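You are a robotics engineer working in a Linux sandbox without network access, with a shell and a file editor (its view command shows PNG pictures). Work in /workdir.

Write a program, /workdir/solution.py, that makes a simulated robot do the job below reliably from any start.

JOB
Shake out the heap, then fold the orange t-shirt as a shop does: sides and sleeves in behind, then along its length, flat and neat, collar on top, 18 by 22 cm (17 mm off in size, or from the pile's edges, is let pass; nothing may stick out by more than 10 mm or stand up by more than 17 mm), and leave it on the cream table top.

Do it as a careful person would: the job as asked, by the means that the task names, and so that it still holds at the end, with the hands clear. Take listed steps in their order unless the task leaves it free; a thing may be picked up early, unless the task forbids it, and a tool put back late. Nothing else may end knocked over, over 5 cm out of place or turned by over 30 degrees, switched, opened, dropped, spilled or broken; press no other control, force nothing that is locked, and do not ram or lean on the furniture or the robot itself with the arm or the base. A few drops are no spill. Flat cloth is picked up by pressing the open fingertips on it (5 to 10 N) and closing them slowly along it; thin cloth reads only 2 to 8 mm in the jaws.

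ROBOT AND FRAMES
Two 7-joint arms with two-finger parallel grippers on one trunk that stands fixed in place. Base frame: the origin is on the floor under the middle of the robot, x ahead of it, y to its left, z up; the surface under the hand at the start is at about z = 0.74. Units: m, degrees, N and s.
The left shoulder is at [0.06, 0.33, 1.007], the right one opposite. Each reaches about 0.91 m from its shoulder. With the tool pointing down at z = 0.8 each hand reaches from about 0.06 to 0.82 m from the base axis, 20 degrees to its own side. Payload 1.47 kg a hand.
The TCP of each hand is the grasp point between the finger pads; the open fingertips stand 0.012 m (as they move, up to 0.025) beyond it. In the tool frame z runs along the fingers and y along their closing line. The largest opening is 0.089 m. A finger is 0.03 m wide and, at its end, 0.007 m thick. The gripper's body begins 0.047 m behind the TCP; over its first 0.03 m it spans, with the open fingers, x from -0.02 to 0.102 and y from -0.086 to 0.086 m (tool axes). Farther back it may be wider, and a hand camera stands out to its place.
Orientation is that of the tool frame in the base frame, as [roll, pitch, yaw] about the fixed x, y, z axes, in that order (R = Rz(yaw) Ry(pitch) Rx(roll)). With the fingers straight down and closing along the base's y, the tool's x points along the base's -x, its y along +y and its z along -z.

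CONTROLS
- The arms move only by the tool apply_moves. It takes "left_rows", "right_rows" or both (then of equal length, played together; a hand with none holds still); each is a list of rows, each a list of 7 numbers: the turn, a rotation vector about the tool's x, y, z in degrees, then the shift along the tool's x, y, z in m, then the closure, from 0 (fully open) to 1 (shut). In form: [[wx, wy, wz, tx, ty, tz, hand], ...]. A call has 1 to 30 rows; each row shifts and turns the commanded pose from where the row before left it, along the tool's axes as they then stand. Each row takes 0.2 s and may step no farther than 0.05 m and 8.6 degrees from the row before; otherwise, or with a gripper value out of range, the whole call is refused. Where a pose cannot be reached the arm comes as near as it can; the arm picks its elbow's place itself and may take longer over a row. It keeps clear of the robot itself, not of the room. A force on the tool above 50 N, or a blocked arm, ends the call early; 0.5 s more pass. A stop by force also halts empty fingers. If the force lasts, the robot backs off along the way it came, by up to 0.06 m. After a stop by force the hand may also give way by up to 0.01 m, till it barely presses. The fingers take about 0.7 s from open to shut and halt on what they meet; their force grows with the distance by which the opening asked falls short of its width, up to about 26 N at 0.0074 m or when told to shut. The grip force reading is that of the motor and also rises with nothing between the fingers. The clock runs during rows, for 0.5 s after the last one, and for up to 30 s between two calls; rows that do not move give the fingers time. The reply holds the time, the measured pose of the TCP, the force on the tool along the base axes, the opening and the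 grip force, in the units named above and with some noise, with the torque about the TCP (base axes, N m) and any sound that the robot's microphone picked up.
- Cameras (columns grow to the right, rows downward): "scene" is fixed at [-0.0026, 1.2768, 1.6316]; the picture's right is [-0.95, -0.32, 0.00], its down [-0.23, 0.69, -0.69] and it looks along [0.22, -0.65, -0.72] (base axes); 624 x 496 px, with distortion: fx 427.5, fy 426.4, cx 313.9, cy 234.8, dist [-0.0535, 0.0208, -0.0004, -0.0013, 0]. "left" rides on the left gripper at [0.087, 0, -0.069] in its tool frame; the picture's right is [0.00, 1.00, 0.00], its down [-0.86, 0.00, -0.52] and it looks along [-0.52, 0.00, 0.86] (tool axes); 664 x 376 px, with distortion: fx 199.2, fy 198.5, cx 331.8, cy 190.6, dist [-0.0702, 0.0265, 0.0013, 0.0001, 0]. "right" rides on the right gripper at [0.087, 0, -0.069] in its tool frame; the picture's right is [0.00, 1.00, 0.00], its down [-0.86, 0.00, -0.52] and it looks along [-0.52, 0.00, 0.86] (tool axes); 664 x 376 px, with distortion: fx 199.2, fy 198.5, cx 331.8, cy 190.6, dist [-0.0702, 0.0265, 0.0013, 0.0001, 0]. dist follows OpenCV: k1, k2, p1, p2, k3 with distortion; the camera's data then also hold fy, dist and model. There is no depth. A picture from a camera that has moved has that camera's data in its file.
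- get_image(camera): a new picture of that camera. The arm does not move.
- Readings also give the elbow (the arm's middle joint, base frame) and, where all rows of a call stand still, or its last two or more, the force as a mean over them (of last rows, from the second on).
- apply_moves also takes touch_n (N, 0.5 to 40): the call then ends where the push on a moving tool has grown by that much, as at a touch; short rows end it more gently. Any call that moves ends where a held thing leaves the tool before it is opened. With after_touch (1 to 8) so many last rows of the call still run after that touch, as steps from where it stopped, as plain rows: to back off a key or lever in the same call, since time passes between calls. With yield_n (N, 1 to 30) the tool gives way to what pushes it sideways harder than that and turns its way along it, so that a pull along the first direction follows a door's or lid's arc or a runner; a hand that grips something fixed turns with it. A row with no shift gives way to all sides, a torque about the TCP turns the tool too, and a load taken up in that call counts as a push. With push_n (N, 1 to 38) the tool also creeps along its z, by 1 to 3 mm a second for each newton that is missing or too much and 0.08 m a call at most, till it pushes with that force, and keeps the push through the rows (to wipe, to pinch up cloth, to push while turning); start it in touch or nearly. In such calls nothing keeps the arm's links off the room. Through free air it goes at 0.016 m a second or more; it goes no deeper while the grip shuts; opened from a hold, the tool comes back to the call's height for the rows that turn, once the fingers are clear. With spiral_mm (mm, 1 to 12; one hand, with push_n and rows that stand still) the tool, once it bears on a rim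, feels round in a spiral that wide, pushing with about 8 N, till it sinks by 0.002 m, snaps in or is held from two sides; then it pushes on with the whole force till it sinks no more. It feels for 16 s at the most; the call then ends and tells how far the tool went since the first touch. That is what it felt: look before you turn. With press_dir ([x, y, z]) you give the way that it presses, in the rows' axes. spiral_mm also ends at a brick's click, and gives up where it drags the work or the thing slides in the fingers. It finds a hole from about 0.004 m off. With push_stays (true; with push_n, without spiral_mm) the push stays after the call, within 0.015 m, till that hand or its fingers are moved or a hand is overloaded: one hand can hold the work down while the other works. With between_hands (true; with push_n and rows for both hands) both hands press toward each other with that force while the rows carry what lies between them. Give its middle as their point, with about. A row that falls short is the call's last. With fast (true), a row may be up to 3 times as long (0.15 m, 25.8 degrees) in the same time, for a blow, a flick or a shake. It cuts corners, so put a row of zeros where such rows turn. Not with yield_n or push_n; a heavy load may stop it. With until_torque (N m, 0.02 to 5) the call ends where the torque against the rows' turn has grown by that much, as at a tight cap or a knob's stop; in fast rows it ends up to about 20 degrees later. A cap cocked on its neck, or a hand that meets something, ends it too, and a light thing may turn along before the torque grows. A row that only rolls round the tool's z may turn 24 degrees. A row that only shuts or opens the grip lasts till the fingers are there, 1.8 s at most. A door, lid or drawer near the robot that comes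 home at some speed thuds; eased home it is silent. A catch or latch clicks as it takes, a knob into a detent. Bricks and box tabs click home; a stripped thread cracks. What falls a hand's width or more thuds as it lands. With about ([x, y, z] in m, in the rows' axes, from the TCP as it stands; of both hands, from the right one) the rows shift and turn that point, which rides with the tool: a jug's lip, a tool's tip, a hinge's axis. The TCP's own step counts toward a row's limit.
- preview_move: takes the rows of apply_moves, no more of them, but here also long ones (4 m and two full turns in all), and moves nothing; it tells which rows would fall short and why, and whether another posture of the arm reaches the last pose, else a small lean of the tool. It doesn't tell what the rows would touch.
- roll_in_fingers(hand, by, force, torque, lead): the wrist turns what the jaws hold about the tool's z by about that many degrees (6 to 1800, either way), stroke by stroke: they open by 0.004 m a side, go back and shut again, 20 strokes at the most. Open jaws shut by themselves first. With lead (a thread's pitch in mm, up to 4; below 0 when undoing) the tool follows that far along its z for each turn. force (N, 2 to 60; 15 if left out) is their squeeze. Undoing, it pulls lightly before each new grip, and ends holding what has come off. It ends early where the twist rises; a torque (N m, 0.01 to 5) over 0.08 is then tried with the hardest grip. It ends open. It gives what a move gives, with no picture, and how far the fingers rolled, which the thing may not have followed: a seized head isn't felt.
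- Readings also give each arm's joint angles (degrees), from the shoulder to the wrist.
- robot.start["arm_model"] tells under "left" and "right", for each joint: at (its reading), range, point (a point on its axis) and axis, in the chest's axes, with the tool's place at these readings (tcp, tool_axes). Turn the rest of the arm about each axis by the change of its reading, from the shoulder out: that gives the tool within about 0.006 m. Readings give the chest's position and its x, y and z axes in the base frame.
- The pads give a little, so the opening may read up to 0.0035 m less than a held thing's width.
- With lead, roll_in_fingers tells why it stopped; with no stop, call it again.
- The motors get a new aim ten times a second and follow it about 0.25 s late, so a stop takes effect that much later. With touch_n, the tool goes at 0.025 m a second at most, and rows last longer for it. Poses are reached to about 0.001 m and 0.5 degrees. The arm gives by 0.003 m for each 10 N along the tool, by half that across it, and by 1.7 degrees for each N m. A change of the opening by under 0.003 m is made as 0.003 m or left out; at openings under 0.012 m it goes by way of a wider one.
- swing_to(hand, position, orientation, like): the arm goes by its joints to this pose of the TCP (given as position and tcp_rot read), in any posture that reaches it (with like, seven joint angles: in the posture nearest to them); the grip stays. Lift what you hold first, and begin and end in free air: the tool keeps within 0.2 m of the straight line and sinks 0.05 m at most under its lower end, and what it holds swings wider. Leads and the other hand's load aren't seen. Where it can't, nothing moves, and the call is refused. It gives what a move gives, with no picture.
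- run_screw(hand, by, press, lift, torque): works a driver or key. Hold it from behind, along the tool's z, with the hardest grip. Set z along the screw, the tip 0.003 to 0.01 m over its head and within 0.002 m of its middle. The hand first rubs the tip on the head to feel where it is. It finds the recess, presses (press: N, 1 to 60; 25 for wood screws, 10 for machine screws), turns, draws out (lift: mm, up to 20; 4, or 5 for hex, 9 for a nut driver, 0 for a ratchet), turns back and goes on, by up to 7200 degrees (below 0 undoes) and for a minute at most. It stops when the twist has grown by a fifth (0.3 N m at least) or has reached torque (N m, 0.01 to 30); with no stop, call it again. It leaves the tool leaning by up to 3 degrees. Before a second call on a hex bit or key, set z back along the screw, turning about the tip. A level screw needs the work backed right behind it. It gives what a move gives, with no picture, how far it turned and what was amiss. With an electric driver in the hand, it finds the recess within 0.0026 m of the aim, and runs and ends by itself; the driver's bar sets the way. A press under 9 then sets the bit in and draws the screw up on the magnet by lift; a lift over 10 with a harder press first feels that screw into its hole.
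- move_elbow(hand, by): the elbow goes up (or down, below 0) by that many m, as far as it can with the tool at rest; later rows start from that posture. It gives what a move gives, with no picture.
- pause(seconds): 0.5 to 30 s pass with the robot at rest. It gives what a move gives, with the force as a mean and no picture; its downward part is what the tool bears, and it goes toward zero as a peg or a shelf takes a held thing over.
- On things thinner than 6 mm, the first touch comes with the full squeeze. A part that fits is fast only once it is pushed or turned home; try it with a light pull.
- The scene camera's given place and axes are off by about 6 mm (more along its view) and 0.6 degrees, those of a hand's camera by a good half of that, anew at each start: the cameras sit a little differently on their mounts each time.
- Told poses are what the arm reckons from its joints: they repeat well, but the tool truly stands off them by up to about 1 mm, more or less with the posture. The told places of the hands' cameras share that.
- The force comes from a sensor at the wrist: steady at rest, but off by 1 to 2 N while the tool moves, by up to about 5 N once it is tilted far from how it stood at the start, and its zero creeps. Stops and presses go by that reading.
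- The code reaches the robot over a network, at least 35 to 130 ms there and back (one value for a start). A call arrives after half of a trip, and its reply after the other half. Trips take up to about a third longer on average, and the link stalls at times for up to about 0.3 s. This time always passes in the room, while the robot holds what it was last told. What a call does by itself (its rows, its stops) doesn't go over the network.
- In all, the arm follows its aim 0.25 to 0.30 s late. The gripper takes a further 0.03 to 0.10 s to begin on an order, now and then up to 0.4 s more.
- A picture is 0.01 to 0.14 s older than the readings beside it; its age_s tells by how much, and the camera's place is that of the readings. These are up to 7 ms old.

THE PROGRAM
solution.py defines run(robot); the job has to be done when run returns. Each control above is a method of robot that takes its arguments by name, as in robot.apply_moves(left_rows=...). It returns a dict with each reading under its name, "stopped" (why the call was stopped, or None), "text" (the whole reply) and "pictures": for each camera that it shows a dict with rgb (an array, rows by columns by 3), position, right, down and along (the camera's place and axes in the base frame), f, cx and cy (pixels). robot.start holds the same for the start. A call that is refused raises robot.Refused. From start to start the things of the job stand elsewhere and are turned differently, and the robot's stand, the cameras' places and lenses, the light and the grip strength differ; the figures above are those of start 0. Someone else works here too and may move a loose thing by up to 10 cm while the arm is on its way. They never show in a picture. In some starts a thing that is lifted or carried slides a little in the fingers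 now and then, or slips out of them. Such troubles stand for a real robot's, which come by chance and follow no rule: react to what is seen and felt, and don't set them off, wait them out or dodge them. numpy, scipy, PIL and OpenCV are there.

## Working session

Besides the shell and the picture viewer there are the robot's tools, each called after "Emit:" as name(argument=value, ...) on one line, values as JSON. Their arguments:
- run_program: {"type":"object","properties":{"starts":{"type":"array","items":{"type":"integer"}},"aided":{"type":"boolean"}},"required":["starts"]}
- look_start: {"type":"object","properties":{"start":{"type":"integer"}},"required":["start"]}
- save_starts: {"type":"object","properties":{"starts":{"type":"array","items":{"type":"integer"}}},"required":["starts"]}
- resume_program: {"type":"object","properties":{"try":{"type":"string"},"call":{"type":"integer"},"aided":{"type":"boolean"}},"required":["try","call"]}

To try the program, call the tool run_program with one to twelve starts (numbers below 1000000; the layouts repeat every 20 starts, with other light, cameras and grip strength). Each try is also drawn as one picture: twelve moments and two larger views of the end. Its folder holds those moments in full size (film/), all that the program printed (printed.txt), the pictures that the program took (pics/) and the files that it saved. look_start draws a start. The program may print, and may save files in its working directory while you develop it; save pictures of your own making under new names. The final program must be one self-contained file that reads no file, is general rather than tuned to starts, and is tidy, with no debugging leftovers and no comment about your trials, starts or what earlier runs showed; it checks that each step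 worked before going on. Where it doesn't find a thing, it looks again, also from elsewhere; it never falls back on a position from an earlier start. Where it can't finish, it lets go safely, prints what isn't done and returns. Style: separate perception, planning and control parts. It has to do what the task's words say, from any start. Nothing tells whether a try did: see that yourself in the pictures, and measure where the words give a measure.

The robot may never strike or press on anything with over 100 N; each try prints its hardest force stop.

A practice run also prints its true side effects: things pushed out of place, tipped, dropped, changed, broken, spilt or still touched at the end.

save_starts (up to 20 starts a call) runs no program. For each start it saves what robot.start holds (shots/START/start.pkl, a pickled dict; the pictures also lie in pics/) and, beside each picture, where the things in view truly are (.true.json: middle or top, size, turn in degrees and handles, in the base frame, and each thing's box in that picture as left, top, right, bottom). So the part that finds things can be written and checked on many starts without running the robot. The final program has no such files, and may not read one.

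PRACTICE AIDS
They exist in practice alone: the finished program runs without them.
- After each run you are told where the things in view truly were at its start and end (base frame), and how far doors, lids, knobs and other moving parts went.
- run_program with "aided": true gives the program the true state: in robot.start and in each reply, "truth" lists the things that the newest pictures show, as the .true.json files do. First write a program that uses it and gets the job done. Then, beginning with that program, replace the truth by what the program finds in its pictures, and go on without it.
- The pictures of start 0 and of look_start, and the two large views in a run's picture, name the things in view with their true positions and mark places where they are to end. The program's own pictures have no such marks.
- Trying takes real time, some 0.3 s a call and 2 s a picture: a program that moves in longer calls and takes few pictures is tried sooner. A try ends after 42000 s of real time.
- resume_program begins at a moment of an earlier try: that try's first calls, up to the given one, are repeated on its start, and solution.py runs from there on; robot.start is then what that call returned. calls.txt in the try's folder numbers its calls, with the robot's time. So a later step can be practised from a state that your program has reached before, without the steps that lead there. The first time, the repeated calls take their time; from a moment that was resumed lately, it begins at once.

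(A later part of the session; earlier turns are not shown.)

```bash
cd /workdir && cat src/3_planning.py
```

```text
# ---------------------------------------------------------------------------------------------
# Planning
# ---------------------------------------------------------------------------------------------

# Where both arms reach what they need: for the open shirt, the second side fold, and the fold along the length.
OPEN_PLACE = Frame(np.array([0.388, 0.12]), 75.0)
SIDE_FOLD_PLACE = Frame(np.array([0.33, 0.11]), 77.0)
LENGTH_FOLD_PLACE = Frame(np.array([0.304, -0.128]), 81.0)
REACH = {"left": (0.2, 0.76), "right": (0.22, 0.765)}

# The hand's body seen from above, as the centres of discs: (toward the camera, along the closing line).
HAND_DISCS = np.array([(0, -0.06), (0, -0.03), (0, 0), (0, 0.03), (0, 0.06), (0.04, 0), (0.075, -0.02), (0.075, 0.02)])
DISC_RADIUS = 0.038

HEM_LINE = np.array([(0, -0.1), (0, 0.1)])
COLLAR_LINE = np.vstack([FOLDED_HALF[1:] * [1, -1], FOLDED_HALF[:0:-1]])
SEAM_LINE = np.array([HEM + [0.05, 0], ARMPIT - [0.03, 0]])
SLEEVE_LINE = np.array([(CUFF + SLEEVE) / 2, SLEEVE, (SLEEVE + SHOULDER) / 2])
SHOULDER_LINE = np.array([(SLEEVE + 3 * SHOULDER) / 4, SHOULDER, (SHOULDER + NECK) / 2])
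CREASE_LINE = np.array([(0.02, PILE_WIDTH / 2), (0.39, PILE_WIDTH / 2)])
HEM_PART = np.array([(0, -0.08), HEM, HEM + [0.15, 0]])
COLLAR_PART = np.array([NECK * [1, -1], NAPE * [1, -1], NAPE, NECK, SHOULDER, (3 * SHOULDER + SLEEVE) / 4])
FOLDED_HEM_PART = np.array([(0, -0.08), FOLDED_HALF[0], FOLDED_HALF[0] + [0.15, 0]])
FOLDED_COLLAR_PART = np.array([NECK * [1, -1], NAPE * [1, -1], NAPE, NECK, FOLDED_HALF[1], FOLDED_HALF[1] - [0.1, 0]])


@dataclass(frozen=True)
class Grip:
    """A place on the cloth's edge, the way from it into the cloth, how much is taken, the heading of the
    hand's camera, how wide the fingers are set down, and by what angle they point inward."""
    edge: np.ndarray
    inward: np.ndarray
    bite: float = 0.03
    facing: float = 0.0
    gape: float = 0.05
    tilt: float = 0.0

    @property
    def point(self):
        return self.edge + self.bite * self.inward


@dataclass(frozen=True)
class Laying:
    """Where the hands end, the way in which the cloth trails from them, how far it hangs from each,
    how far it is drawn over the table, and the height at which it is let go. The pace tells, for some
    lengths laid, what share of the drag is still to come."""
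    ends: dict
    way: np.ndarray
    depths: dict
    drag: float = 0.035
    floor: float = 0.008
    pace: tuple = ((0.04, 0.1),)

    def turn_from(self, points):
        line = heading(self.ends["left"] - self.ends["right"])
        return nearest_turn(line - heading(points["left"] - points["right"]), 0)


@dataclass(frozen=True)
class SideLay:
    """How to take the shirt along one side, shake it, and lay it into a frame, with so many folds then."""
    grips: dict
    shakes: list
    laying: Laying
    goal: Frame
    folds: int
    kind: str


@dataclass(frozen=True)
class SideFold:
    """The grips on one side of the shirt, and their places once that side is drawn smooth and folded in."""
    grips: dict
    starts: dict
    targets: dict


def tub_clearance(view, grip):
    return sample(view.to_tub, Frame(grip.edge, grip.facing).place(HAND_DISCS)).min() - DISC_RADIUS


def can_take(view, hand, grip):
    low, high = REACH[hand]
    return (low < radius(hand, grip.point) < high and sample(view.to_border, [grip.point])[0] > 0.008
            and tub_clearance(view, grip) > 0)


def arms_apart(points):
    """Whether each hand keeps away from under the other arm."""
    return all(np.linalg.norm(np.linspace(BASE[other][:2], points[other], 30) - points[hand], axis=1).min() > 0.17
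               for hand, other in (HANDS, HANDS[::-1]))


def can_take_both(view, grips):
    return (all(can_take(view, hand, grip) for hand, grip in grips.items())
            and arms_apart({hand: grip.point for hand, grip in grips.items()}))


def faced(view, hand, grip, end=None, turn=0.0):
    """The grip with its camera on the side that spares the wrist's travel, turned a little if that clears the tub."""
    start, finish = bearing(hand, grip.point), bearing(hand, grip.point if end is None else end)

    def strain(option):
        travel = max(abs(option.facing - start), abs(option.facing + turn - finish))
        return (travel + 1000 * (travel > 165) + 400 * (option.inward @ grip.inward < 0.99)
                + 20000 * max(0.01 - tub_clearance(view, option), 0) + 1000 * (tub_clearance(view, option) < 0))

    ways = [heading(grip.inward) + twist for twist in (0, -35, 35)]
    return min((replace(grip, inward=unit(way), facing=nearest_turn(way + side, start))
                for way in ways for side in (90, -90)), key=strain)


def faced_for(view, grips, laying):
    """Both grips, faced for a laying; or None if they cannot be taken or turned that far."""
    turn = laying.turn_from({hand: grip.point for hand, grip in grips.items()})
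    grips = {hand: faced(view, hand, grip, laying.ends[hand], turn) for hand, grip in grips.items()}
    return grips if abs(turn) < 110 and can_take_both(view, grips) else None


def tip_grip(view, near, within=0.06):
    """A grip on the most slender tip of the outline around this place, if there is one."""
    return next((Grip(*tip, bite=0.028) for tip in view.tips() if length(tip[0] - near) < within), None)


def free_place(view, place, shape):
    """The place, shifted as little as keeps the shirt and the hands on its far side off the tub and the table's edge."""
    rim = resampled(shape, 0.015)

    def cost(offset):
        frame = Frame(place.origin + offset[:2], place.angle + offset[2])
        far_grips = [Grip(frame.place(tip * [1, -1]), frame.axes[1], facing=frame.angle) for tip in (HEM, SLEEVE)]
        tight = max(0, 0.015 - sample(view.to_border, frame.place(rim)).min())
        tight += max(0, 0.015 - min(tub_clearance(view, grip) for grip in far_grips))
        return 10 * tight + length(offset[:2]) + 0.004 * abs(offset[2]), frame

    offsets = np.mgrid[-0.02:0.021:0.01, -0.02:0.081:0.01, -4:9:2].reshape(3, -1).T
    return min(map(cost, offsets), key=lambda option: option[0])[1]


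def side_lay(view, kind, grips, held, trails, drag, folds=0, **manner):
    """The lay of a shirt that is held at these points of the pattern, or None if it cannot be taken so.
    It hangs toward each heading on the pattern in turn: to be shaken, and at last to be laid."""
    goal = free_place(view, (OPEN_PLACE, SIDE_FOLD_PLACE)[folds], SHAPES[folds])
    rim = goal.place(resampled(PATTERN, 0.015))
    while drag > 0.04 and sample(view.to_tub, rim - drag * goal.axes[1]).min() < 0.005:
        drag -= 0.01
    *shakes, laying = (Laying({hand: goal.place(held[hand]) for hand in HANDS}, unit(trail) @ goal.axes,
                              {hand: ((PATTERN - held[hand]) @ unit(trail)).max() for hand in HANDS},
                              drag, **manner) for trail in trails)
    grips = faced_for(view, grips, laying)
    return grips and SideLay(grips, shakes, laying, goal, folds, kind)


def plan_lay_by_shoulder(view, frame, side):
    """Takes a shoulder and the hem corner below it, and shakes the rest of the shirt loose."""
    mirror = np.array([1, side])
    top, miss = fit_part(view, COLLAR_PART * mirror, frame)
    hem = tip_grip(view, top.place(HEM * mirror), 0.13)
    if miss > 0.02 or hem is None or view.miss(top, SEAM_LINE * mirror) > 0.052:
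        return None
    inward = (unit(-150) * mirror) @ top.axes
    grips = dict(left=Grip(view.edge(top.place(SHOULDER * mirror), -inward), inward, 0.028), right=hem)
    span = np.clip(length(grips["left"].point - hem.point) + 0.008, 0.36, 0.39)
    held = dict(left=np.array([0.37, 0.122]), right=np.array([0.37 - span, 0.135]))
    return side_lay(view, "shoulder", grips, held, P["trails"], P["sho_drag"])


def plan_lay_by_crease(view, frame, folded):
    """Takes both ends of the first crease, found from the collar and the hem each. An open shirt has to lie
    face up: its far side then hangs down behind and comes to lie folded in. If that side is folded in
    already, the shirt is only laid anew."""
    if folded:
        side, parts = 1, [fit_part(view, line, frame) for line in (FOLDED_COLLAR_PART, FOLDED_HEM_PART)]
    else:
        side, parts = -1, [fit_neck(view, frame), fit_part(view, HEM_PART * [1, -1], frame)]
    ends = dict(left=np.array([0.39, PILE_WIDTH / 2 + P["out"]]), right=np.array([0.03, PILE_WIDTH / 2]))
    grips = {}
    for hand, (part, miss), limit in zip(HANDS, parts, (0.017, 0.025)):
        NOTE("crease?", hand, side, folded, round(miss, 3))
        if miss > limit:
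            return None
        place, inward = part.place(ends[hand] * [1, side]), -side * part.axes[1]
        edge = view.edge(place - 0.005 * inward, -inward, 0.025) if folded else place
        grips[hand] = Grip(edge, inward, P["bite"], gape=2 * P["bite"])
    if not 0.29 < length(grips["left"].edge - grips["right"].edge) < 0.375:
        return None
    held = dict(left=np.array([0.39 + P["taut"], PILE_WIDTH / 2 - P["bite"]]), right=ends["right"] - [0, P["bite"]])
    return side_lay(view, "crease", grips, held, [-90] * (1 + P["shake"]), P["drag"], folds=1, floor=0.012, pace=P["pace"])


def plan_side_lay(view, frame):
    """The next lay on the way to the first fold, or None. Taking the far side turns the shirt over."""
    plan = view.shows_print and plan_lay_by_crease(view, frame, folded=False)
    for side in (1, -1) if view.shows_print else (-1, 1):
        plan = plan or plan_lay_by_shoulder(view, frame, side)
    return plan


def spread_laying(span):
    """A laying for cloth held by any two tips."""
    right = np.array([0.26, 0.05])
    return Laying(dict(left=right + [0, span], right=right), unit(0), dict(left=0.36, right=0.36))


def plan_diagonal(view, frame):
    """Grips on a hem corner and the opposite sleeve, for a shirt whose shoulders lie tucked over; or None."""
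    body = [HEM_LINE, SEAM_LINE, SEAM_LINE * [1, -1]]
    if max(view.miss(frame, line) for line in body) > 0.02 or view.miss(frame, COLLAR_LINE) < 0.05:
        return None
    for side in (1, -1):
        grips = dict(left=tip_grip(view, frame.place(SLEEVE * [1, -side]), 0.1), right=tip_grip(view, frame.place(HEM * [1, side])))
        grips = all(grips.values()) and faced_for(view, grips, spread_laying(0.46))
        if grips:
            return grips
    return None


def plan_first_grip(view, frame, held_at, tries):
    """The left hand's grip on a sleeve, or else on the tip that hung lowest when the shirt was last held,
    or on the most slender one; after fruitless tries, on another one."""
    grips = [Grip(*tip, bite=0.028) for tip in view.tips()]
    grips.sort(key=lambda grip: -min((length(grip.edge - place) for place in held_at), default=0))
    grips += [Grip(point, direction(view.centre - point), 0.04) for point in resampled(view.outline, 0.08)]
    if frame is not None:
        sleeves = [frame.place(SLEEVE * [1, side]) for side in (1, -1) if view.miss(frame, SLEEVE_LINE * [1, side]) < 0.03]
        grips = [grip for grip in (tip_grip(view, sleeve) for sleeve in sleeves) if grip] + grips
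    grips = [grip for grip in (faced(view, "left", grip) for grip in grips) if can_take(view, "left", grip)]
    if not grips:
        raise Mishap("no edge of the shirt is within reach")
    return grips[tries // 2 % len(grips)]


def plan_second_grip(view, first):
    """The right hand's grip on the far end of the cloth that trails from the left."""
    grips = [faced(view, "right", Grip(*tip, bite=0.028)) for tip in view.tips()] if view.found else []
    grips = [grip for grip in grips if length(grip.edge - first) > 0.25 and can_take(view, "right", grip)]
    if not grips:
        raise Mishap("the shirt's free end is not within reach")
    return max(grips, key=lambda grip: length(grip.edge - first))


def room_wanted(view, frame):
    """How far the strip has to be drawn toward its collar, so that the pile lies well on the table."""
    shifts = np.arange(0, 0.115, 0.005)
    room = [sample(view.to_border, frame.place([(shift, -PILE_WIDTH / 2), (shift, 0)])).min() for shift in shifts]
    return next((shift for shift, free in zip(shifts, room) if free > 0.035), shifts[-1])


def lies_as(view, frame, folds, slack):
    """Whether the cloth lies neatly as it should after one or both side folds; `slack` widens the limits.
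    Where the hem may hang over the table's end, only the rest counts."""
    limits = [(COLLAR_LINE, 0.012 + 0.005 * folds), (CREASE_LINE, 0.017)]
    far_side = [(SEAM_LINE, 0.015), (SLEEVE_LINE, P["slv"]), (SHOULDER_LINE, P["sh"])] if folds == 1 else [(CREASE_LINE, 0.017)]
    limits += [(line * [1, -1], limit) for line, limit in far_side]
    if folds == 2 and room_wanted(view, frame) > 0.03:
        return all(view.miss(frame, np.maximum(line, (0.08, -1))) < 1.3 * slack * limit for line, limit in limits)
    limits.append((HEM_LINE * [1, 0.8], 0.011 + 0.003 * folds))
    return (all(view.miss(frame, line) < slack * limit for line, limit in limits)
            and view.excess(frame, SHAPES[folds]) < slack * (P["exc"] if folds == 1 else 0.025))


def plan_side_fold(view, frame):
    """How to fold the far side in by its sleeve tip and hem corner, or None if they cannot be taken.
    The sleeve is first swung out to its proper place, and the far crease follows the near one."""
    (along, inward), facing = frame.axes, nearest_turn(frame.angle, 0)
    hem = view.corner(frame.place(HEM * [1, -1]), direction(-inward - along))
    sleeve = view.corner(frame.place(SLEEVE * [1, -1]), direction(0.6 * along - inward), 0.07)
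    grips = dict(left=Grip(view.edge(sleeve - 0.005 * along, -inward), inward, facing=facing),
                 right=Grip(view.edge(hem + 0.014 * along, -inward), inward, facing=facing))
    span = length(sleeve - fit_neck(view, frame)[0].place(NECK * [1, -1])) + 0.004
    proper = frame.place((NECK + min(span, length(SLEEVE - NECK)) * direction(SLEEVE - NECK)) * [1, -1])
    starts, targets = dict(left=grips["left"].point + P["tug"] * (proper - sleeve), right=grips["right"].point), {}
    NOTE("tug", np.round(span, 3), np.round((proper - sleeve) @ frame.axes.T, 3))
    for hand, stretch in zip(HANDS, ((0.28, 0.39), (0.02, 0.15))):
        level, across = frame.local(starts[hand])
        near = PILE_WIDTH / 2 + view.offset(frame, [(place, PILE_WIDTH / 2) for place in stretch], (0, 1))
        targets[hand] = frame.place([level, 2 * (near - P["strip"]) - across])
    usable = (abs(nearest_turn(frame.angle - SIDE_FOLD_PLACE.angle, 0)) < 25 and can_take_both(view, grips)
              and frame.local(grips["left"].edge)[1] < -0.2)
    return SideFold(grips, starts, targets) if usable else None


def shoulder_grips(view, frame):
    """Both corners of the strip's collar end, with the cameras turned away from each other.
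    The left one is taken square to the shoulder's slope, which spares its wrist."""
    along, slope = frame.axes[0], frame.angle + 22
    near, far = (view.edge(frame.place([0.425, across]), along, 0.02) for across in (0.07, -0.072))
    return dict(left=Grip(near + 0.015 * unit(slope + 90), -unit(slope), 0.04, nearest_turn(slope + 90, -90), P["gape"][0], P["tilt"][0]),
                right=Grip(far, -along, P["rbite"], nearest_turn(frame.angle - 90, 0), P["gape"][1], P["tilt"][1]))


def can_fold_length(frame):
    return (radius("right", frame.place([0.41, -0.07])) < 0.724 and radius("left", frame.place([0.385, 0.065])) > 0.232
            and abs(nearest_turn(frame.angle - LENGTH_FOLD_PLACE.angle, 0)) < 8
            and length(frame.origin - LENGTH_FOLD_PLACE.origin) < 0.04)


def plan_length_fold(view, frame, grips):
    """The grips' places, in the shirt's frame, that bring each of the collar's points onto the hem's line."""
    targets = {}
    for hand, side in zip(HANDS, (1, -1)):
        collar = frame.local(view.corner(frame.place(NECK * [1, side]), frame.axes[0], 0.02))[0]
        targets[hand] = frame.local(grips[hand].point) * [-1, 1] + [collar + P["short"], 0]
    return targets


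def follow_hem(view, frame):
    """How far each hand's half of the hem lies off its place in the frame."""
    near, far = (view.offset(frame, np.array([(0.03, side), (0.1, side)]) * [1, PILE_WIDTH / 2], (0, side)) for side in (1, -1))
    return {hand: np.array([-view.offset(frame, [(0, 0.02 * side), (0, 0.08 * side)], (-1, 0)), (near - far) / 2])
            for hand, side in zip(HANDS, (1, -1))}


def flaw_of_pile(view):
    """What is wrong with the folded shirt, or None."""
    if not view.shows_print:
        return "the shirt's front is not on top"
    width, long, out, short = measure_pile(view)
    NOTE("pile", *np.round([width, long, out, short], 3))
    if short > 0.017:
        return f"the collar lies {1000 * short:.0f} mm short of the pile's edge"
    if max(abs(width - PILE_WIDTH), abs(long - PILE_LENGTH)) > 0.019:
        return f"the folded shirt measures {100 * width:.1f} by {100 * long:.1f} cm"
    if out > 0.014:
        return f"a part of the folded shirt sticks out by {1000 * out:.0f} mm"
    return None
```

```bash
cd /workdir && cat src/4_control.py; cat dev/spy.py
```

```text
# ---------------------------------------------------------------------------------------------
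# Control
# ---------------------------------------------------------------------------------------------

UPRIGHT = (0, 0)
PARK = dict(left=dict(xy=(0.35, 0.72), z=0.3, facing=60, lean=UPRIGHT, width=OPEN),
            right=dict(xy=(0.3, -0.25), z=0.3, facing=30, lean=UPRIGHT, width=OPEN))


class Moved(Mishap):
    """The shirt no longer lies where it was seen."""


class Motion:
    """A chain of straight legs for one or both hands, played in as few calls as possible."""

    def __init__(self, arms, fast):
        self.arms, self.fast = arms, fast
        self.paths = {hand: [arms.aim[hand]] for hand in HANDS}
        self.moving = set()

    def to(self, step=0.045, rows=1, **changes):
        """Adds a leg. A hand's change holds fields of its Pose, a shift `by` or a `turn`."""
        scale, goals = 2.8 if self.fast else 1.0, {}
        for hand in HANDS:
            start = goal = self.paths[hand][-1]
            if hand in changes:
                change = {name: np.asarray(value, float) for name, value in changes[hand].items()}
                shift, turn = change.pop("by", np.zeros(3)), change.pop("turn", 0)
                goal = replace(start, **change)
                goal = replace(goal, xy=goal.xy + shift[:2], z=goal.z + shift[2], facing=goal.facing + turn)
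                goal = leaned_to_reach(hand, goal)
                self.moving.add(hand)
            angle = np.hypot(goal.facing - start.facing, length(goal.lean - start.lean))
            rows = max(rows, length(goal.position - start.position) / (step * scale), angle / (7.4 * scale))
            goals[hand] = goal
        rows = int(np.ceil(rows - 1e-6))
        for hand, goal in goals.items():
            start = self.paths[hand][-1]
            self.paths[hand] += [start.toward(goal, k / rows) for k in range(1, rows + 1)]
        return self

    def all(self, hands, step=0.045, rows=1, **change):
        return self.to(step, rows, **{hand: change for hand in hands})

    def dwell(self, hands):
        """Gives the fingers a moment."""
        return self.all(hands, turn=0.7).all(hands, turn=-0.7)

    def attempt(self, **options):
        """Plays the legs and returns whether every hand came to their end."""
        paths = {hand: self.paths[hand][1:] for hand in HANDS if hand in self.moving}
        return self.arms.play(paths, dict(options, fast=True) if self.fast else options)

    def run(self, **options):
        if not self.attempt(**options):
            raise Mishap(self.arms.reading["stopped"] or "a hand fell short of its aim")


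class Arms:
    """The robot, with each hand's last aim and the place where it last held the cloth."""

    def __init__(self, robot):
        self.robot, self.reading, self.held_at = robot, robot.start, {}
        self.aim = {hand: self.measured(hand, OPEN if self.opening(hand) > 0.02 else 0.0) for hand in HANDS}

    @property
    def elapsed(self):
        return self.reading["clock"] - self.robot.start["clock"]

    def opening(self, hand):
        return self.reading[hand + "_width"]

    def holds(self, hand):
        return self.aim[hand].width < 0.001 and self.opening(hand) > 0.0008

    def measured(self, hand, width):
        position = np.array(self.reading[hand + "_position"], float)
        rotation = Rotation.from_euler("xyz", self.reading[hand + "_tcp_rot"], degrees=True)
        along = rotation.apply([0, 0, 1])
        lean = direction(along[:2]) * np.degrees(np.arccos(np.clip(-along[2], -1, 1)))
        upright = Rotation.from_rotvec([-lean[1], lean[0], 0], degrees=True) * rotation
        facing = nearest_turn(heading(upright.apply([1, 0, 0])), bearing(hand, position[:2]))
        tip = position + FINGERTIP * along
        return Pose(tip[:2], tip[2] - TABLE_Z, facing, lean, width)

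    def motion(self, fast=False):
        return Motion(self, fast)

    def rows(self, hand, path):
        rows, here = [], self.measured(hand, 0.0)
        for pose in path:
            back = here.rotation.inv()
            rows.append([float(v) for v in (*(back * pose.rotation).as_rotvec(degrees=True),
                                            *back.apply(pose.position - here.position),
                                            np.clip(1 - pose.width / OPEN, 0, 1))])
            here = pose
        return rows

    def play(self, paths, options):
        for first in range(0, len(next(iter(paths.values()))), 30):
            parts = {hand: path[first:first + 30] for hand, path in paths.items()}
            rows = {hand + "_rows": self.rows(hand, part) for hand, part in parts.items()}
            try:
                self.reading = self.robot.apply_moves(**rows, **options)
            except self.robot.Refused as refusal:
                self.aim = {hand: self.measured(hand, self.aim[hand].width) for hand in HANDS}
                raise Mishap(f"a move was refused: {refusal}")
            if not all([self.follow(hand, part) for hand, part in parts.items()]) or self.reading["stopped"]:
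                return False
        return True

    def follow(self, hand, path):
        """Sets the hand's aim to where it came along a path, and returns whether that is the path's end."""
        here = self.measured(hand, 0.0)

        def gap(pose):
            return length(pose.position - here.position) + (pose.rotation.inv() * here.rotation).magnitude() / 10

        arrived = gap(path[-1]) < 0.02
        reached = path[-1] if arrived else min([self.aim[hand], *path], key=gap)
        self.aim[hand] = reached if gap(reached) < 0.004 else replace(
            here, facing=nearest_turn(here.facing, reached.facing), width=reached.width)
        if self.holds(hand):
            self.held_at[hand] = here.xy
        return arrived

    def elbow_strays(self, hand):
        elbow = np.array(self.reading[hand + "_elbow"][:2]) - BASE[hand][:2]
        return abs(elbow @ unit(bearing(hand, self.aim[hand].xy) + 90)) > 0.09

    def raise_elbow(self, hand):
        """Swings the elbow up over the line from the shoulder to the hand, if it can be done."""
        if self.aim[hand].z < 0.17:
            self.motion(fast=True).to(**{hand: dict(z=0.18)}).attempt()
        pose, side = self.aim[hand], 1 if hand == "right" else -1
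        toward, far = bearing(hand, pose.xy), radius(hand, pose.xy)
        posture = [side * toward, 170 * far - 65, 0, 210 - 170 * far - 100 * pose.z, 0, 40 + 140 * pose.z,
                   side * (toward - pose.facing)]
        with suppress(self.robot.Refused):
            self.reading = self.robot.swing_to(hand=hand, position=pose.position.tolist(), like=[*map(float, posture)],
                                               orientation=pose.rotation.as_euler("xyz", degrees=True).tolist())
            self.follow(hand, [pose])

    def travel(self, hand, **aim):
        """Takes an empty hand through free air with its elbow up, and returns whether it arrived."""
        arrived = False
        for _ in range(2):
            if self.elbow_strays(hand):
                self.raise_elbow(hand)
            elif arrived:
                break
            arrived = self.motion(fast=True).to(**{hand: aim}).attempt()
        return arrived

    def picture(self, camera):
        picture = dict(self.robot.get_image(camera=camera)["pictures"][camera])
        if camera in HANDS:
            picture["opening"] = self.opening(camera)
        return picture


def park(arms, hand):
    if length(arms.aim[hand].xy - PARK[hand]["xy"]) > 0.02:
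        arms.travel(hand, **PARK[hand])


def look(arms, hand, centre, facing, height):
    """A picture from above a place, or from as near to it as the hand gets."""
    reach = np.clip(radius(hand, centre), 0.3, 0.66)
    xy = BASE[hand][:2] + reach * unit(bearing(hand, centre)) - 0.02 * unit(facing)
    arms.travel(hand, xy=xy, z=height - 0.11, facing=facing, lean=10 * unit(facing), width=OPEN)
    return arms.picture(hand)


def survey(arms, centre, height):
    """Two pictures from opposite sides, in which the errors of the camera's mount cancel."""
    park(arms, "right")
    facings = (90, -90) if arms.aim["left"].facing > 0 else (-90, 90)
    return [look(arms, "left", centre, facing, height) for facing in facings]


def check_hold(arms, hands):
    empty = [hand for hand in hands if not arms.holds(hand)]
    if empty:
        raise Mishap(f"the {empty[0]} hand holds no cloth")


def over(grip, z):
    """The aim that puts the open fingertips this high over a grip."""
    return dict(xy=grip.point - grip.gape / 2 * grip.inward, z=z - fingertip_rise(grip.gape), facing=grip.facing,
                lean=grip.tilt * grip.inward * (z < 0.05), width=grip.gape)


def all_over(grips, z):
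    return {hand: over(grip, z) for hand, grip in grips.items()}


def approach(arms, grips, view):
    """Brings the open hands over their grips, looks whether all is as it was, and lowers them onto the cloth."""
    for hand, aim in all_over(grips, 0.122).items():
        if not arms.travel(hand, **aim):
            raise Mishap(f"the {hand} hand did not reach the shirt")
    clearance = np.inf
    for hand, grip in grips.items():
        close = View([arms.picture(hand)])
        if not (view.confirmed or close.agrees_with(view, grip.edge)):
            raise Moved("the shirt has moved")
        clearance = min(clearance, tub_clearance(view, grip), tub_clearance(close, grip))
    if clearance < 0.03:
        arms.motion().to(**all_over(grips, 0.087)).run()
        arms.motion().to(**all_over(grips, 0.017)).run(touch_n=12)
    arms.motion().to(**all_over(grips, 0.0047)).run()


def pinch(arms, grips, view):
    """Presses the open fingertips down across the edge and sweeps the outer one in to the inner one."""
    approach(arms, grips, view)
    for again in (False, True, True):
        if again:
            grips = {hand: replace(grip, bite=grip.bite + 0.006) for hand, grip in grips.items()}
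            motion = arms.motion().all(grips, by=(0, 0, 0.03)).to(rows=3, **all_over(grips, 0.04))
            motion.dwell(grips).to(**all_over(grips, 0.0047)).run()
        closing = {hand: dict(xy=grip.point, z=0.003, width=0) for hand, grip in grips.items()}
        arms.motion().all(grips, rows=2).to(rows=4, **closing).dwell(grips).run(push_n=7)
        grips = {hand: grip for hand, grip in grips.items() if not arms.holds(hand)}
        if not grips:
            return
    check_hold(arms, grips)


def release(arms, ways, sweep=0.03):
    """Opens each hand away from the cloth, so that the inner finger strokes the pinched edge flat."""
    def moved(far, up, **change):
        return {hand: dict(by=(*(far * way), up), **change) for hand, way in ways.items()}

    motion = arms.motion().to(rows=2, **moved(0.018, 0, width=0.04)).dwell(ways)
    if not motion.to(rows=2, **moved(sweep, 0.004)).all(ways, by=(0, 0, 0.09)).attempt():
        arms.motion().all(ways, rows=2, width=0.04).all(ways, z=0.1).run()


def let_go(arms):
    """Puts down whatever the hands still hold, over the free part of the table, and lifts them clear."""
    for hand, spot in (("right", (0.40, 0.10)), ("left", (0.42, 0.42))):
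        motion = arms.motion()
        if arms.holds(hand) and arms.aim[hand].z > 0.16:
            motion.to(**{hand: dict(xy=spot, lean=UPRIGHT)}).to(**{hand: dict(z=0.04, lean=UPRIGHT)})
        if arms.aim[hand].width < 0.02:
            motion.to(rows=2, **{hand: dict(width=0.05)}).dwell([hand])
        motion.to(**{hand: dict(z=max(motion.paths[hand][-1].z, 0.15))}).attempt()


def shake(arms, hands, way, times=2):
    motion = arms.motion(fast=True)
    for stroke in (0.12, -0.12) * times:
        motion.all(hands, by=(*(stroke * way), 0)).all(hands)
    motion.run()
    check_hold(arms, hands)


def hang(laying, ahead, above, laid=0.0, **change):
    """The hands' aims when so much of the hanging cloth has been laid."""
    hanging = {hand: max(laying.depths[hand] - laid, 0) for hand in HANDS}
    return {hand: dict(xy=laying.ends[hand] + (hanging[hand] + ahead) * laying.way, z=hanging[hand] + above,
                       lean=UPRIGHT, **change) for hand in HANDS}


def lift(arms, laying, shaken=True):
    turn = laying.turn_from({hand: arms.aim[hand].xy for hand in HANDS})
    motion = arms.motion().all(HANDS, by=(0, 0, 0.1)).to(**hang(laying, -0.1, 0.05, turn=turn))
    (motion if shaken else motion.to(**hang(laying, laying.drag, 0.05))).run()
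    check_hold(arms, HANDS)


def lay(arms, laying):
    """Sets the hanging cloth's lower edge down and draws the rest flat toward the robot."""
    motion = arms.motion().to(**hang(laying, laying.drag, 0.05)).to(**hang(laying, laying.drag, 0.02))
    for laid, share in laying.pace:
        motion.to(**hang(laying, 0.025 + share * (laying.drag - 0.025), 0.015, laid))
    for laid in sorted(laying.depths.values()):
        motion.to(**hang(laying, 0.025, laying.floor + 0.007, laid))
    motion.to(rows=2, **hang(laying, 0, laying.floor, laid=1)).run()
    middle = (laying.ends["left"] + laying.ends["right"]) / 2 + 0.15 * laying.way
    closing = {hand: unit(arms.aim[hand].facing + 90) for hand in HANDS}
    release(arms, {hand: way * np.sign(way @ (laying.ends[hand] - middle)) for hand, way in closing.items()})


def lay_by_side(arms, view, plan):
    pinch(arms, plan.grips, view)
    lift(arms, (plan.shakes + [plan.laying])[0], shaken=bool(plan.shakes))
    for count, laying in enumerate(plan.shakes):
        if count:
            arms.motion().to(**hang(laying, -0.1, 0.05)).run()
        shake(arms, HANDS, laying.way, 1)
    lay(arms, plan.laying)


def spread(arms):
    """Lifts the cloth by the two tips held, draws it taut, shakes it and lays it out."""
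    span = length(arms.aim["left"].xy - arms.aim["right"].xy) - 0.01
    lift(arms, spread_laying(span))
    arms.motion().to(left=dict(by=(0, max(0.51 - span, 0.005), 0))).attempt(touch_n=2.0)
    laying = spread_laying(length(arms.aim["left"].xy - arms.aim["right"].xy) - 0.008)
    arms.motion().to(**hang(laying, -0.1, 0.05)).run()
    shake(arms, HANDS, laying.way)
    lay(arms, laying)


def shake_out(arms, view, grip):
    """Shakes the shirt out by one tip, trails it over the table, and spreads it by that tip and the farthest."""
    pinch(arms, dict(left=grip), view)
    arms.motion().to(left=dict(z=0.24)).to(left=dict(xy=(0.42, 0.2), z=0.54, facing=0, lean=UPRIGHT)).run()
    shake(arms, ["left"], unit(0))
    arms.motion().to(left=dict(xy=(0.40, 0.08))).to(left=dict(xy=(0.40, 0.60), z=0.036, lean=UPRIGHT)
                                                    ).to(rows=2, left=dict(xy=(0.40, 0.64), z=0.021)).run()
    check_hold(arms, ["left"])
    trailing = View([look(arms, "right", (0.40, 0.22), -10, 0.42)])
    trailing.confirmed = True
    pinch(arms, dict(right=plan_second_grip(trailing, arms.aim["left"].xy)), trailing)
    spread(arms)


def carry(arms, waypoints, way_back):
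    """Takes both hands along waypoints. If one loses the cloth, the other puts it back where it lay."""
    motion = arms.motion()
    for waypoint in waypoints:
        motion.to(**waypoint)
    if motion.attempt() and all(map(arms.holds, HANDS)):
        return
    holding = [hand for hand in HANDS if arms.holds(hand)]
    if holding:
        motion = arms.motion().all(HANDS, by=(0, 0, 0.03))
        motion.to(**{hand: dict(xy=grip.point, z=0.012 if hand in holding else 0.06, facing=grip.facing, lean=UPRIGHT)
                     for hand, grip in way_back.items()}).run()
        release(arms, {hand: -grip.inward for hand, grip in way_back.items()})
    raise Mishap("the cloth slipped during a fold")


def fold_side(arms, view, plan):
    grips, targets = plan.grips, plan.targets
    pinch(arms, grips, view)
    heights = dict(left=0.014, right=0.011)
    arc = [{hand: dict(xy=start + (1 - np.cos(t)) / 2 * (targets[hand] - start), lean=UPRIGHT,
                       z=max(heights[hand] * min(1, 2 * t / np.pi) + 0.4 * np.sin(t) * length(targets[hand] - start), 0.009))
            for hand, start in plan.starts.items()} for t in np.linspace(0, np.pi, 11)]
    carry(arms, arc[:1] + arc[:7], grips)
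    carry(arms, arc[7:], grips)
    release(arms, {hand: grip.inward for hand, grip in grips.items()}, sweep=0.015)


def slide(arms, frame, goal, at):
    """Presses the right hand's fingertips on the folded shirt and draws it over the table into another frame."""
    turn = nearest_turn(goal.angle - frame.angle, 0)
    facing = nearest_turn(frame.angle, 45)
    if not arms.travel("right", xy=frame.place([at, 0]), z=0.1, facing=facing, lean=UPRIGHT, width=OPEN):
        raise Mishap("the right hand did not reach the shirt")
    arms.motion().to(right=dict(z=0.006 - fingertip_rise(OPEN))).run()
    arms.motion().to(rows=3, right={}).to(step=0.02, right=dict(xy=goal.place([at, 0]), turn=turn)).run(push_n=4)
    arms.motion().to(right=dict(z=0.1)).run()


def smooth_collar(arms, frame, targets):
    """Lets go, sets the shut fingers behind the pinched edge, and strokes it flat by opening them."""
    way = -frame.axes[0]
    motion = arms.motion().all(HANDS, rows=2, by=(*(0.008 * way), 0.003), width=0.03).dwell(HANDS).all(HANDS, by=(0, 0, 0.05))
    motion = PEEK(arms, motion)
    motion.to(rows=2, **{hand: dict(xy=frame.place(targets[hand] + [0.032, 0]), width=0,
                                    facing=nearest_turn(frame.angle + 90, arms.aim[hand].facing, 180)) for hand in HANDS})
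    motion.to(**{hand: dict(z=P["smooth"], lean=arms.aim[hand].lean + P["slant"] * way) for hand in HANDS})
    for width in np.linspace(0.014, 0.084, 6):
        height = P["smooth"] + width / 2 * np.radians(P["slant"]) - fingertip_rise(width)
        motion.all(HANDS, by=(*(0.007 * way), 0), z=height, width=width)
    motion.dwell(HANDS).all(HANDS, by=(0, 0, 0.09)).run()


def fold_length(arms, view, frame):
    """Lays the strip's collar end over onto the hem, first drawing it back from the table's end if need be."""
    grips = shoulder_grips(view, frame)
    targets, back = plan_length_fold(view, frame, grips), room_wanted(view, frame)
    NOTE("back", back)
    pinch(arms, grips, view)
    starts = {hand: frame.local(grip.point) for hand, grip in grips.items()}
    twists = {hand: nearest_turn(heading(-grip.inward) - frame.angle, 0) for hand, grip in grips.items()}
    frame = Frame(frame.place([back, 0]), frame.angle)

    def waypoint(share, z):
        strain = back * max(1 - 2 * share, 0)
        return {hand: dict(xy=frame.place(starts[hand] + share * (targets[hand] - starts[hand])), z=z,
                           facing=grips[hand].facing + twists[hand] * (8 * strain - 2 * share),
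                           lean=np.array([250 * strain, apart * share]) @ frame.axes)
                for hand, apart in zip(HANDS, (-4, 4))}

    way_back = {hand: replace(grip, edge=grip.edge + back * frame.axes[0]) for hand, grip in grips.items()}
    carry(arms, [waypoint(share, z) for share, z in P["arc1"]], way_back)
    for hand, shift in follow_hem(View([arms.picture(hand) for hand in HANDS], 0.006), frame).items():
        NOTE("hem", hand, np.round(shift, 4))
        targets[hand] += shift
    carry(arms, [waypoint(share, z) for share, z in P["arc2"]], way_back)
    smooth_collar(arms, frame, targets)
    return frame


import os, sys, time, pickle, json
P = dict(short=0.007, smooth=0.016, slant=0, tug=1, strip=0.179, gape=(0.05, 0.05), tilt=(0, 0), rbite=0.04, redo=0, pace=((0.035, 0.65), (0.09, 0.6), (0.15, 0)), trails=[-100, -85, -88], sho_drag=0.07, drag=0.10, shake=0, taut=0.012, out=0.006, floor=0.012, slv=0.046, sh=0.022, exc=0.04, bite=0.035, relays=1,
         arc1=[(0, 0.02), (0.03, 0.05), (0.12, 0.09), (0.3, 0.135), (0.5, 0.16), (0.7, 0.152)], arc2=[(0.82, 0.13), (0.92, 0.09), (0.98, 0.055), (1, 0.018)])
def MISSES(view, frame, folds):
    lines = dict(hem=HEM_LINE*[1, 0.8], collar=COLLAR_LINE)
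    for side, is_open in ((1, folds < 1), (-1, folds < 2)):
        for k, l in (dict(seam=SEAM_LINE, slv=SLEEVE_LINE, sh=SHOULDER_LINE) if is_open else dict(fold=np.array([(0.02, 0.09), (0.39, 0.09)]))).items():
            lines[k+'+-'[side < 0]] = l*[1, side]
    return ' '.join(f'{k}{1000*view.miss(frame, l):.0f}' for k, l in lines.items())+f' exc{1000*view.excess(frame, SHAPES[folds]):.0f}'
def STEREO(arms, view, amiss):
    for shift in (-0.05, 0.05):
        look(arms, 'left', view.centre + [shift, 0], arms.aim['left'].facing, 0.32)
    NOTE('verdict', amiss)
    return amiss or ('forced redo' if P['redo'] else None)
def PEEK(arms, motion):
    motion.all(HANDS, by=(0, 0, 0.03)).run()
    for hand in HANDS: arms.picture(hand)
    return arms.motion().all(HANDS, by=(0, 0, -0.03))
LOG = None; COUNT = {}
def NOTE(*a):
    if LOG: print('##', *a, file=LOG)
    COUNT[a[0]] = COUNT.get(a[0], 0)+1
    if COUNT.get('mishap', 0) > 5 or COUNT.get('shake out', 0) > 5 or COUNT.get('side lay', 0) > 8 or (a[0] == 'fold?' and COUNT.get('verdict')): raise TimeoutError
class Spy:
    """Development only: logs calls, truth and pictures."""
    def __init__(s, robot, limit=1e9, scene=False):
        global LOG
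        s.robot, s.start, s.Refused, s.t0, s.limit, s.scene = robot, robot.start, robot.Refused, time.time(), limit, scene
        LOG = s.log = open('log.txt', 'w', buffering=1); s.clock = robot.start['clock']; s.n = 0; s.truth = None; s.last = robot.start
        s.keep(robot.start)
    def keep(s, r):
        for t in r.get('truth') or []:
            if 'shirt' in t['name']: s.truth = t
    def say(s, *a): print(*a, file=s.log)
    def __getattr__(s, name):
        def call(**kw):
            if time.time()-s.t0 > s.limit: raise TimeoutError
            t = time.time(); r = getattr(s.robot, name)(**kw); s.n += 1; s.keep(r)
            if name == 'get_image':
                p = dict(r['pictures'][kw['camera']])
                if kw['camera'] in HANDS: p['opening'] = s.last[kw['camera']+'_width']
                pickle.dump((p, s.truth if r.get('truth') else None), open(f"p{s.n:03d}_{kw['camera']}.pkl", 'wb'))
                s.say(f"{s.n} pic {kw['camera']}", *([s.truth['own_corners'], s.truth['neck'], s.truth['top_z'], s.truth['lies_open']] if r.get('truth') and s.truth else []))
            elif 'clock' in r:
                hs = [h for h in HANDS if h+'_rows' in kw or kw.get('hand') == h]
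                s.say(f"{s.n} {name[:5]} {len(kw.get(hs[0]+'_rows', [])) if hs else ''}r {time.time()-t:.0f}/{r['clock']-s.clock:.1f} t{r['clock']}",
                      *[f"{h[0]}{np.round(r[h+'_position'],3).tolist()} F{r[h+'_force'][2]} w{r[h+'_width']*1000:.1f} q{np.round(r[h+'_joint angles']).astype(int).tolist()} e{np.round(r[h+'_elbow'],2).tolist()}".replace(', ', ',') for h in hs], (r['stopped'] or '')[:90],
                      *[l[:300] for l in r['text'].split('\n') if not l.startswith(('left_', 'right_', 'left joints', 'right joints', 'clock', 'chest', 'truth', 'pictures', 'stopped'))])
                s.clock = r['clock']; s.last = r
                if s.scene and any(r[h+'_width'] < 0.015 and r[h+'_position'][2] > 0.9 for h in hs): s.get_image(camera='scene')
            return r
        return call
def start_number():
    return int(os.getcwd().split('start')[-1].split('_')[0])
def run_number():
    return int(os.getcwd().split('/')[-1][:3])
```

```bash
cd /workdir && cat tools/sum.py; python3 tools/sum.py 35 2>&1 | head -150
```

```text
import sys,glob,re
for d in sorted(glob.glob(f'/workdir/runs/{int(sys.argv[1]):03d}_start*'),key=lambda d:int(d.split('start')[-1])):
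    if len(sys.argv)>2 and d.split('start')[-1] not in sys.argv[2:]: continue
    out=[]; n=t=0; real=0
    for l in open(d+'/log.txt'):
        m=re.match(r'(\d+) (?:apply|swing) \d*r (\d+)/\S+ t(\S+)',l)
        if m: n,t=int(m[1]),float(m[3]); real+=int(m[2])
        elif l.startswith('## '):
            w=l[3:].split()
            if w[0]=='state': continue
            if w[0]=='fold?': out.append(f"F{w[1]}{'+' if ' True ' in l else '-'}@{n}")
            elif w[0]=='side': out.append({'True':'slv','False':'sho','sleeve':'slv','shoulder':'sho','crease':'CR'}[w[2]]+f'@{n}')
            elif w[0]=='mishap': out.append(f"!{' '.join(w[1:4])}@{n}")
            elif w[0]=='pile': out.append(' '.join(w))
            elif w[0] not in ('hem','back','crease?','tug'): out.append(w[0]+f'@{n}')
    print(d.split('start')[-1],f't{t:.0f} real{real/60:.0f}m:',' '.join(out))
40 t265 real106m: shake@6 diagonal@35 sho@63 sho@80 sho@99 CR@116 F1-@130 CR@130
41 t261 real106m: shake@7 diagonal@36 sho@57 CR@74 F1+@88 F2+@104 F2+@115 pile 0.185 0.213 0.004 0.013 verdict@141 shake@141
42 t278 real104m: shake@9 sho@39 CR@56 F1-@72 CR@72 !stopped in row@79 F1-@89 CR@89 F1+@107 F2+@121 F2-@132 CR@132 !stopped in row@139 F1-@145 CR@145
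43 t276 real104m: shake@6 sho@38 CR@60 F1+@78 F2+@92 F2+@101 pile 0.179 0.211 0.003 0.009 verdict@127 shake@127 !stopped in row@140 shake@152
45 t268 real105m: shake@5 sho@40 CR@59 F1+@73 F2+@91 F2+@102 pile 0.18 0.219 0.004 0.016 verdict@128 shake@128 !the shirt's free@137 shake@148
47 t268 real104m: shake@5 diagonal@34 sho@64 CR@81 F1+@99 F2+@113 F2+@122 pile 0.176 0.213 0.005 0.011 verdict@148 shake@148
48 t257 real104m: shake@7 sho@39 CR@56 F1+@72 F2+@86 shake@95 shake@122
50 t281 real104m: shake@7 sho@42 CR@59 F1+@75 F2+@89 F2+@98 pile 0.182 0.213 0.005 0.013 verdict@124 shake@124 !the shirt's free@133 shake@150
53 t276 real107m: shake@6 diagonal@37 sho@65 CR@82 F1+@100 F2+@114 F2+@123 pile 0.184 0.212 0.008 0.008 verdict@149 shake@149
54 t263 real106m: shake@10 sho@36 CR@53 F1+@69 F2+@83 F2+@92 pile 0.196 0.206 0.011 -0.006 verdict@118 shake@118 !the shirt's free@127 shake@140
55 t268 real105m: shake@6 diagonal@35 shake@60 sho@92 sho@113 CR@130
57 t272 real104m: shake@5 sho@35 CR@57 F1+@71 F2+@87 F2+@98 pile 0.217 0.219 0.004 0.012 verdict@124 shake@124 shake@148
```

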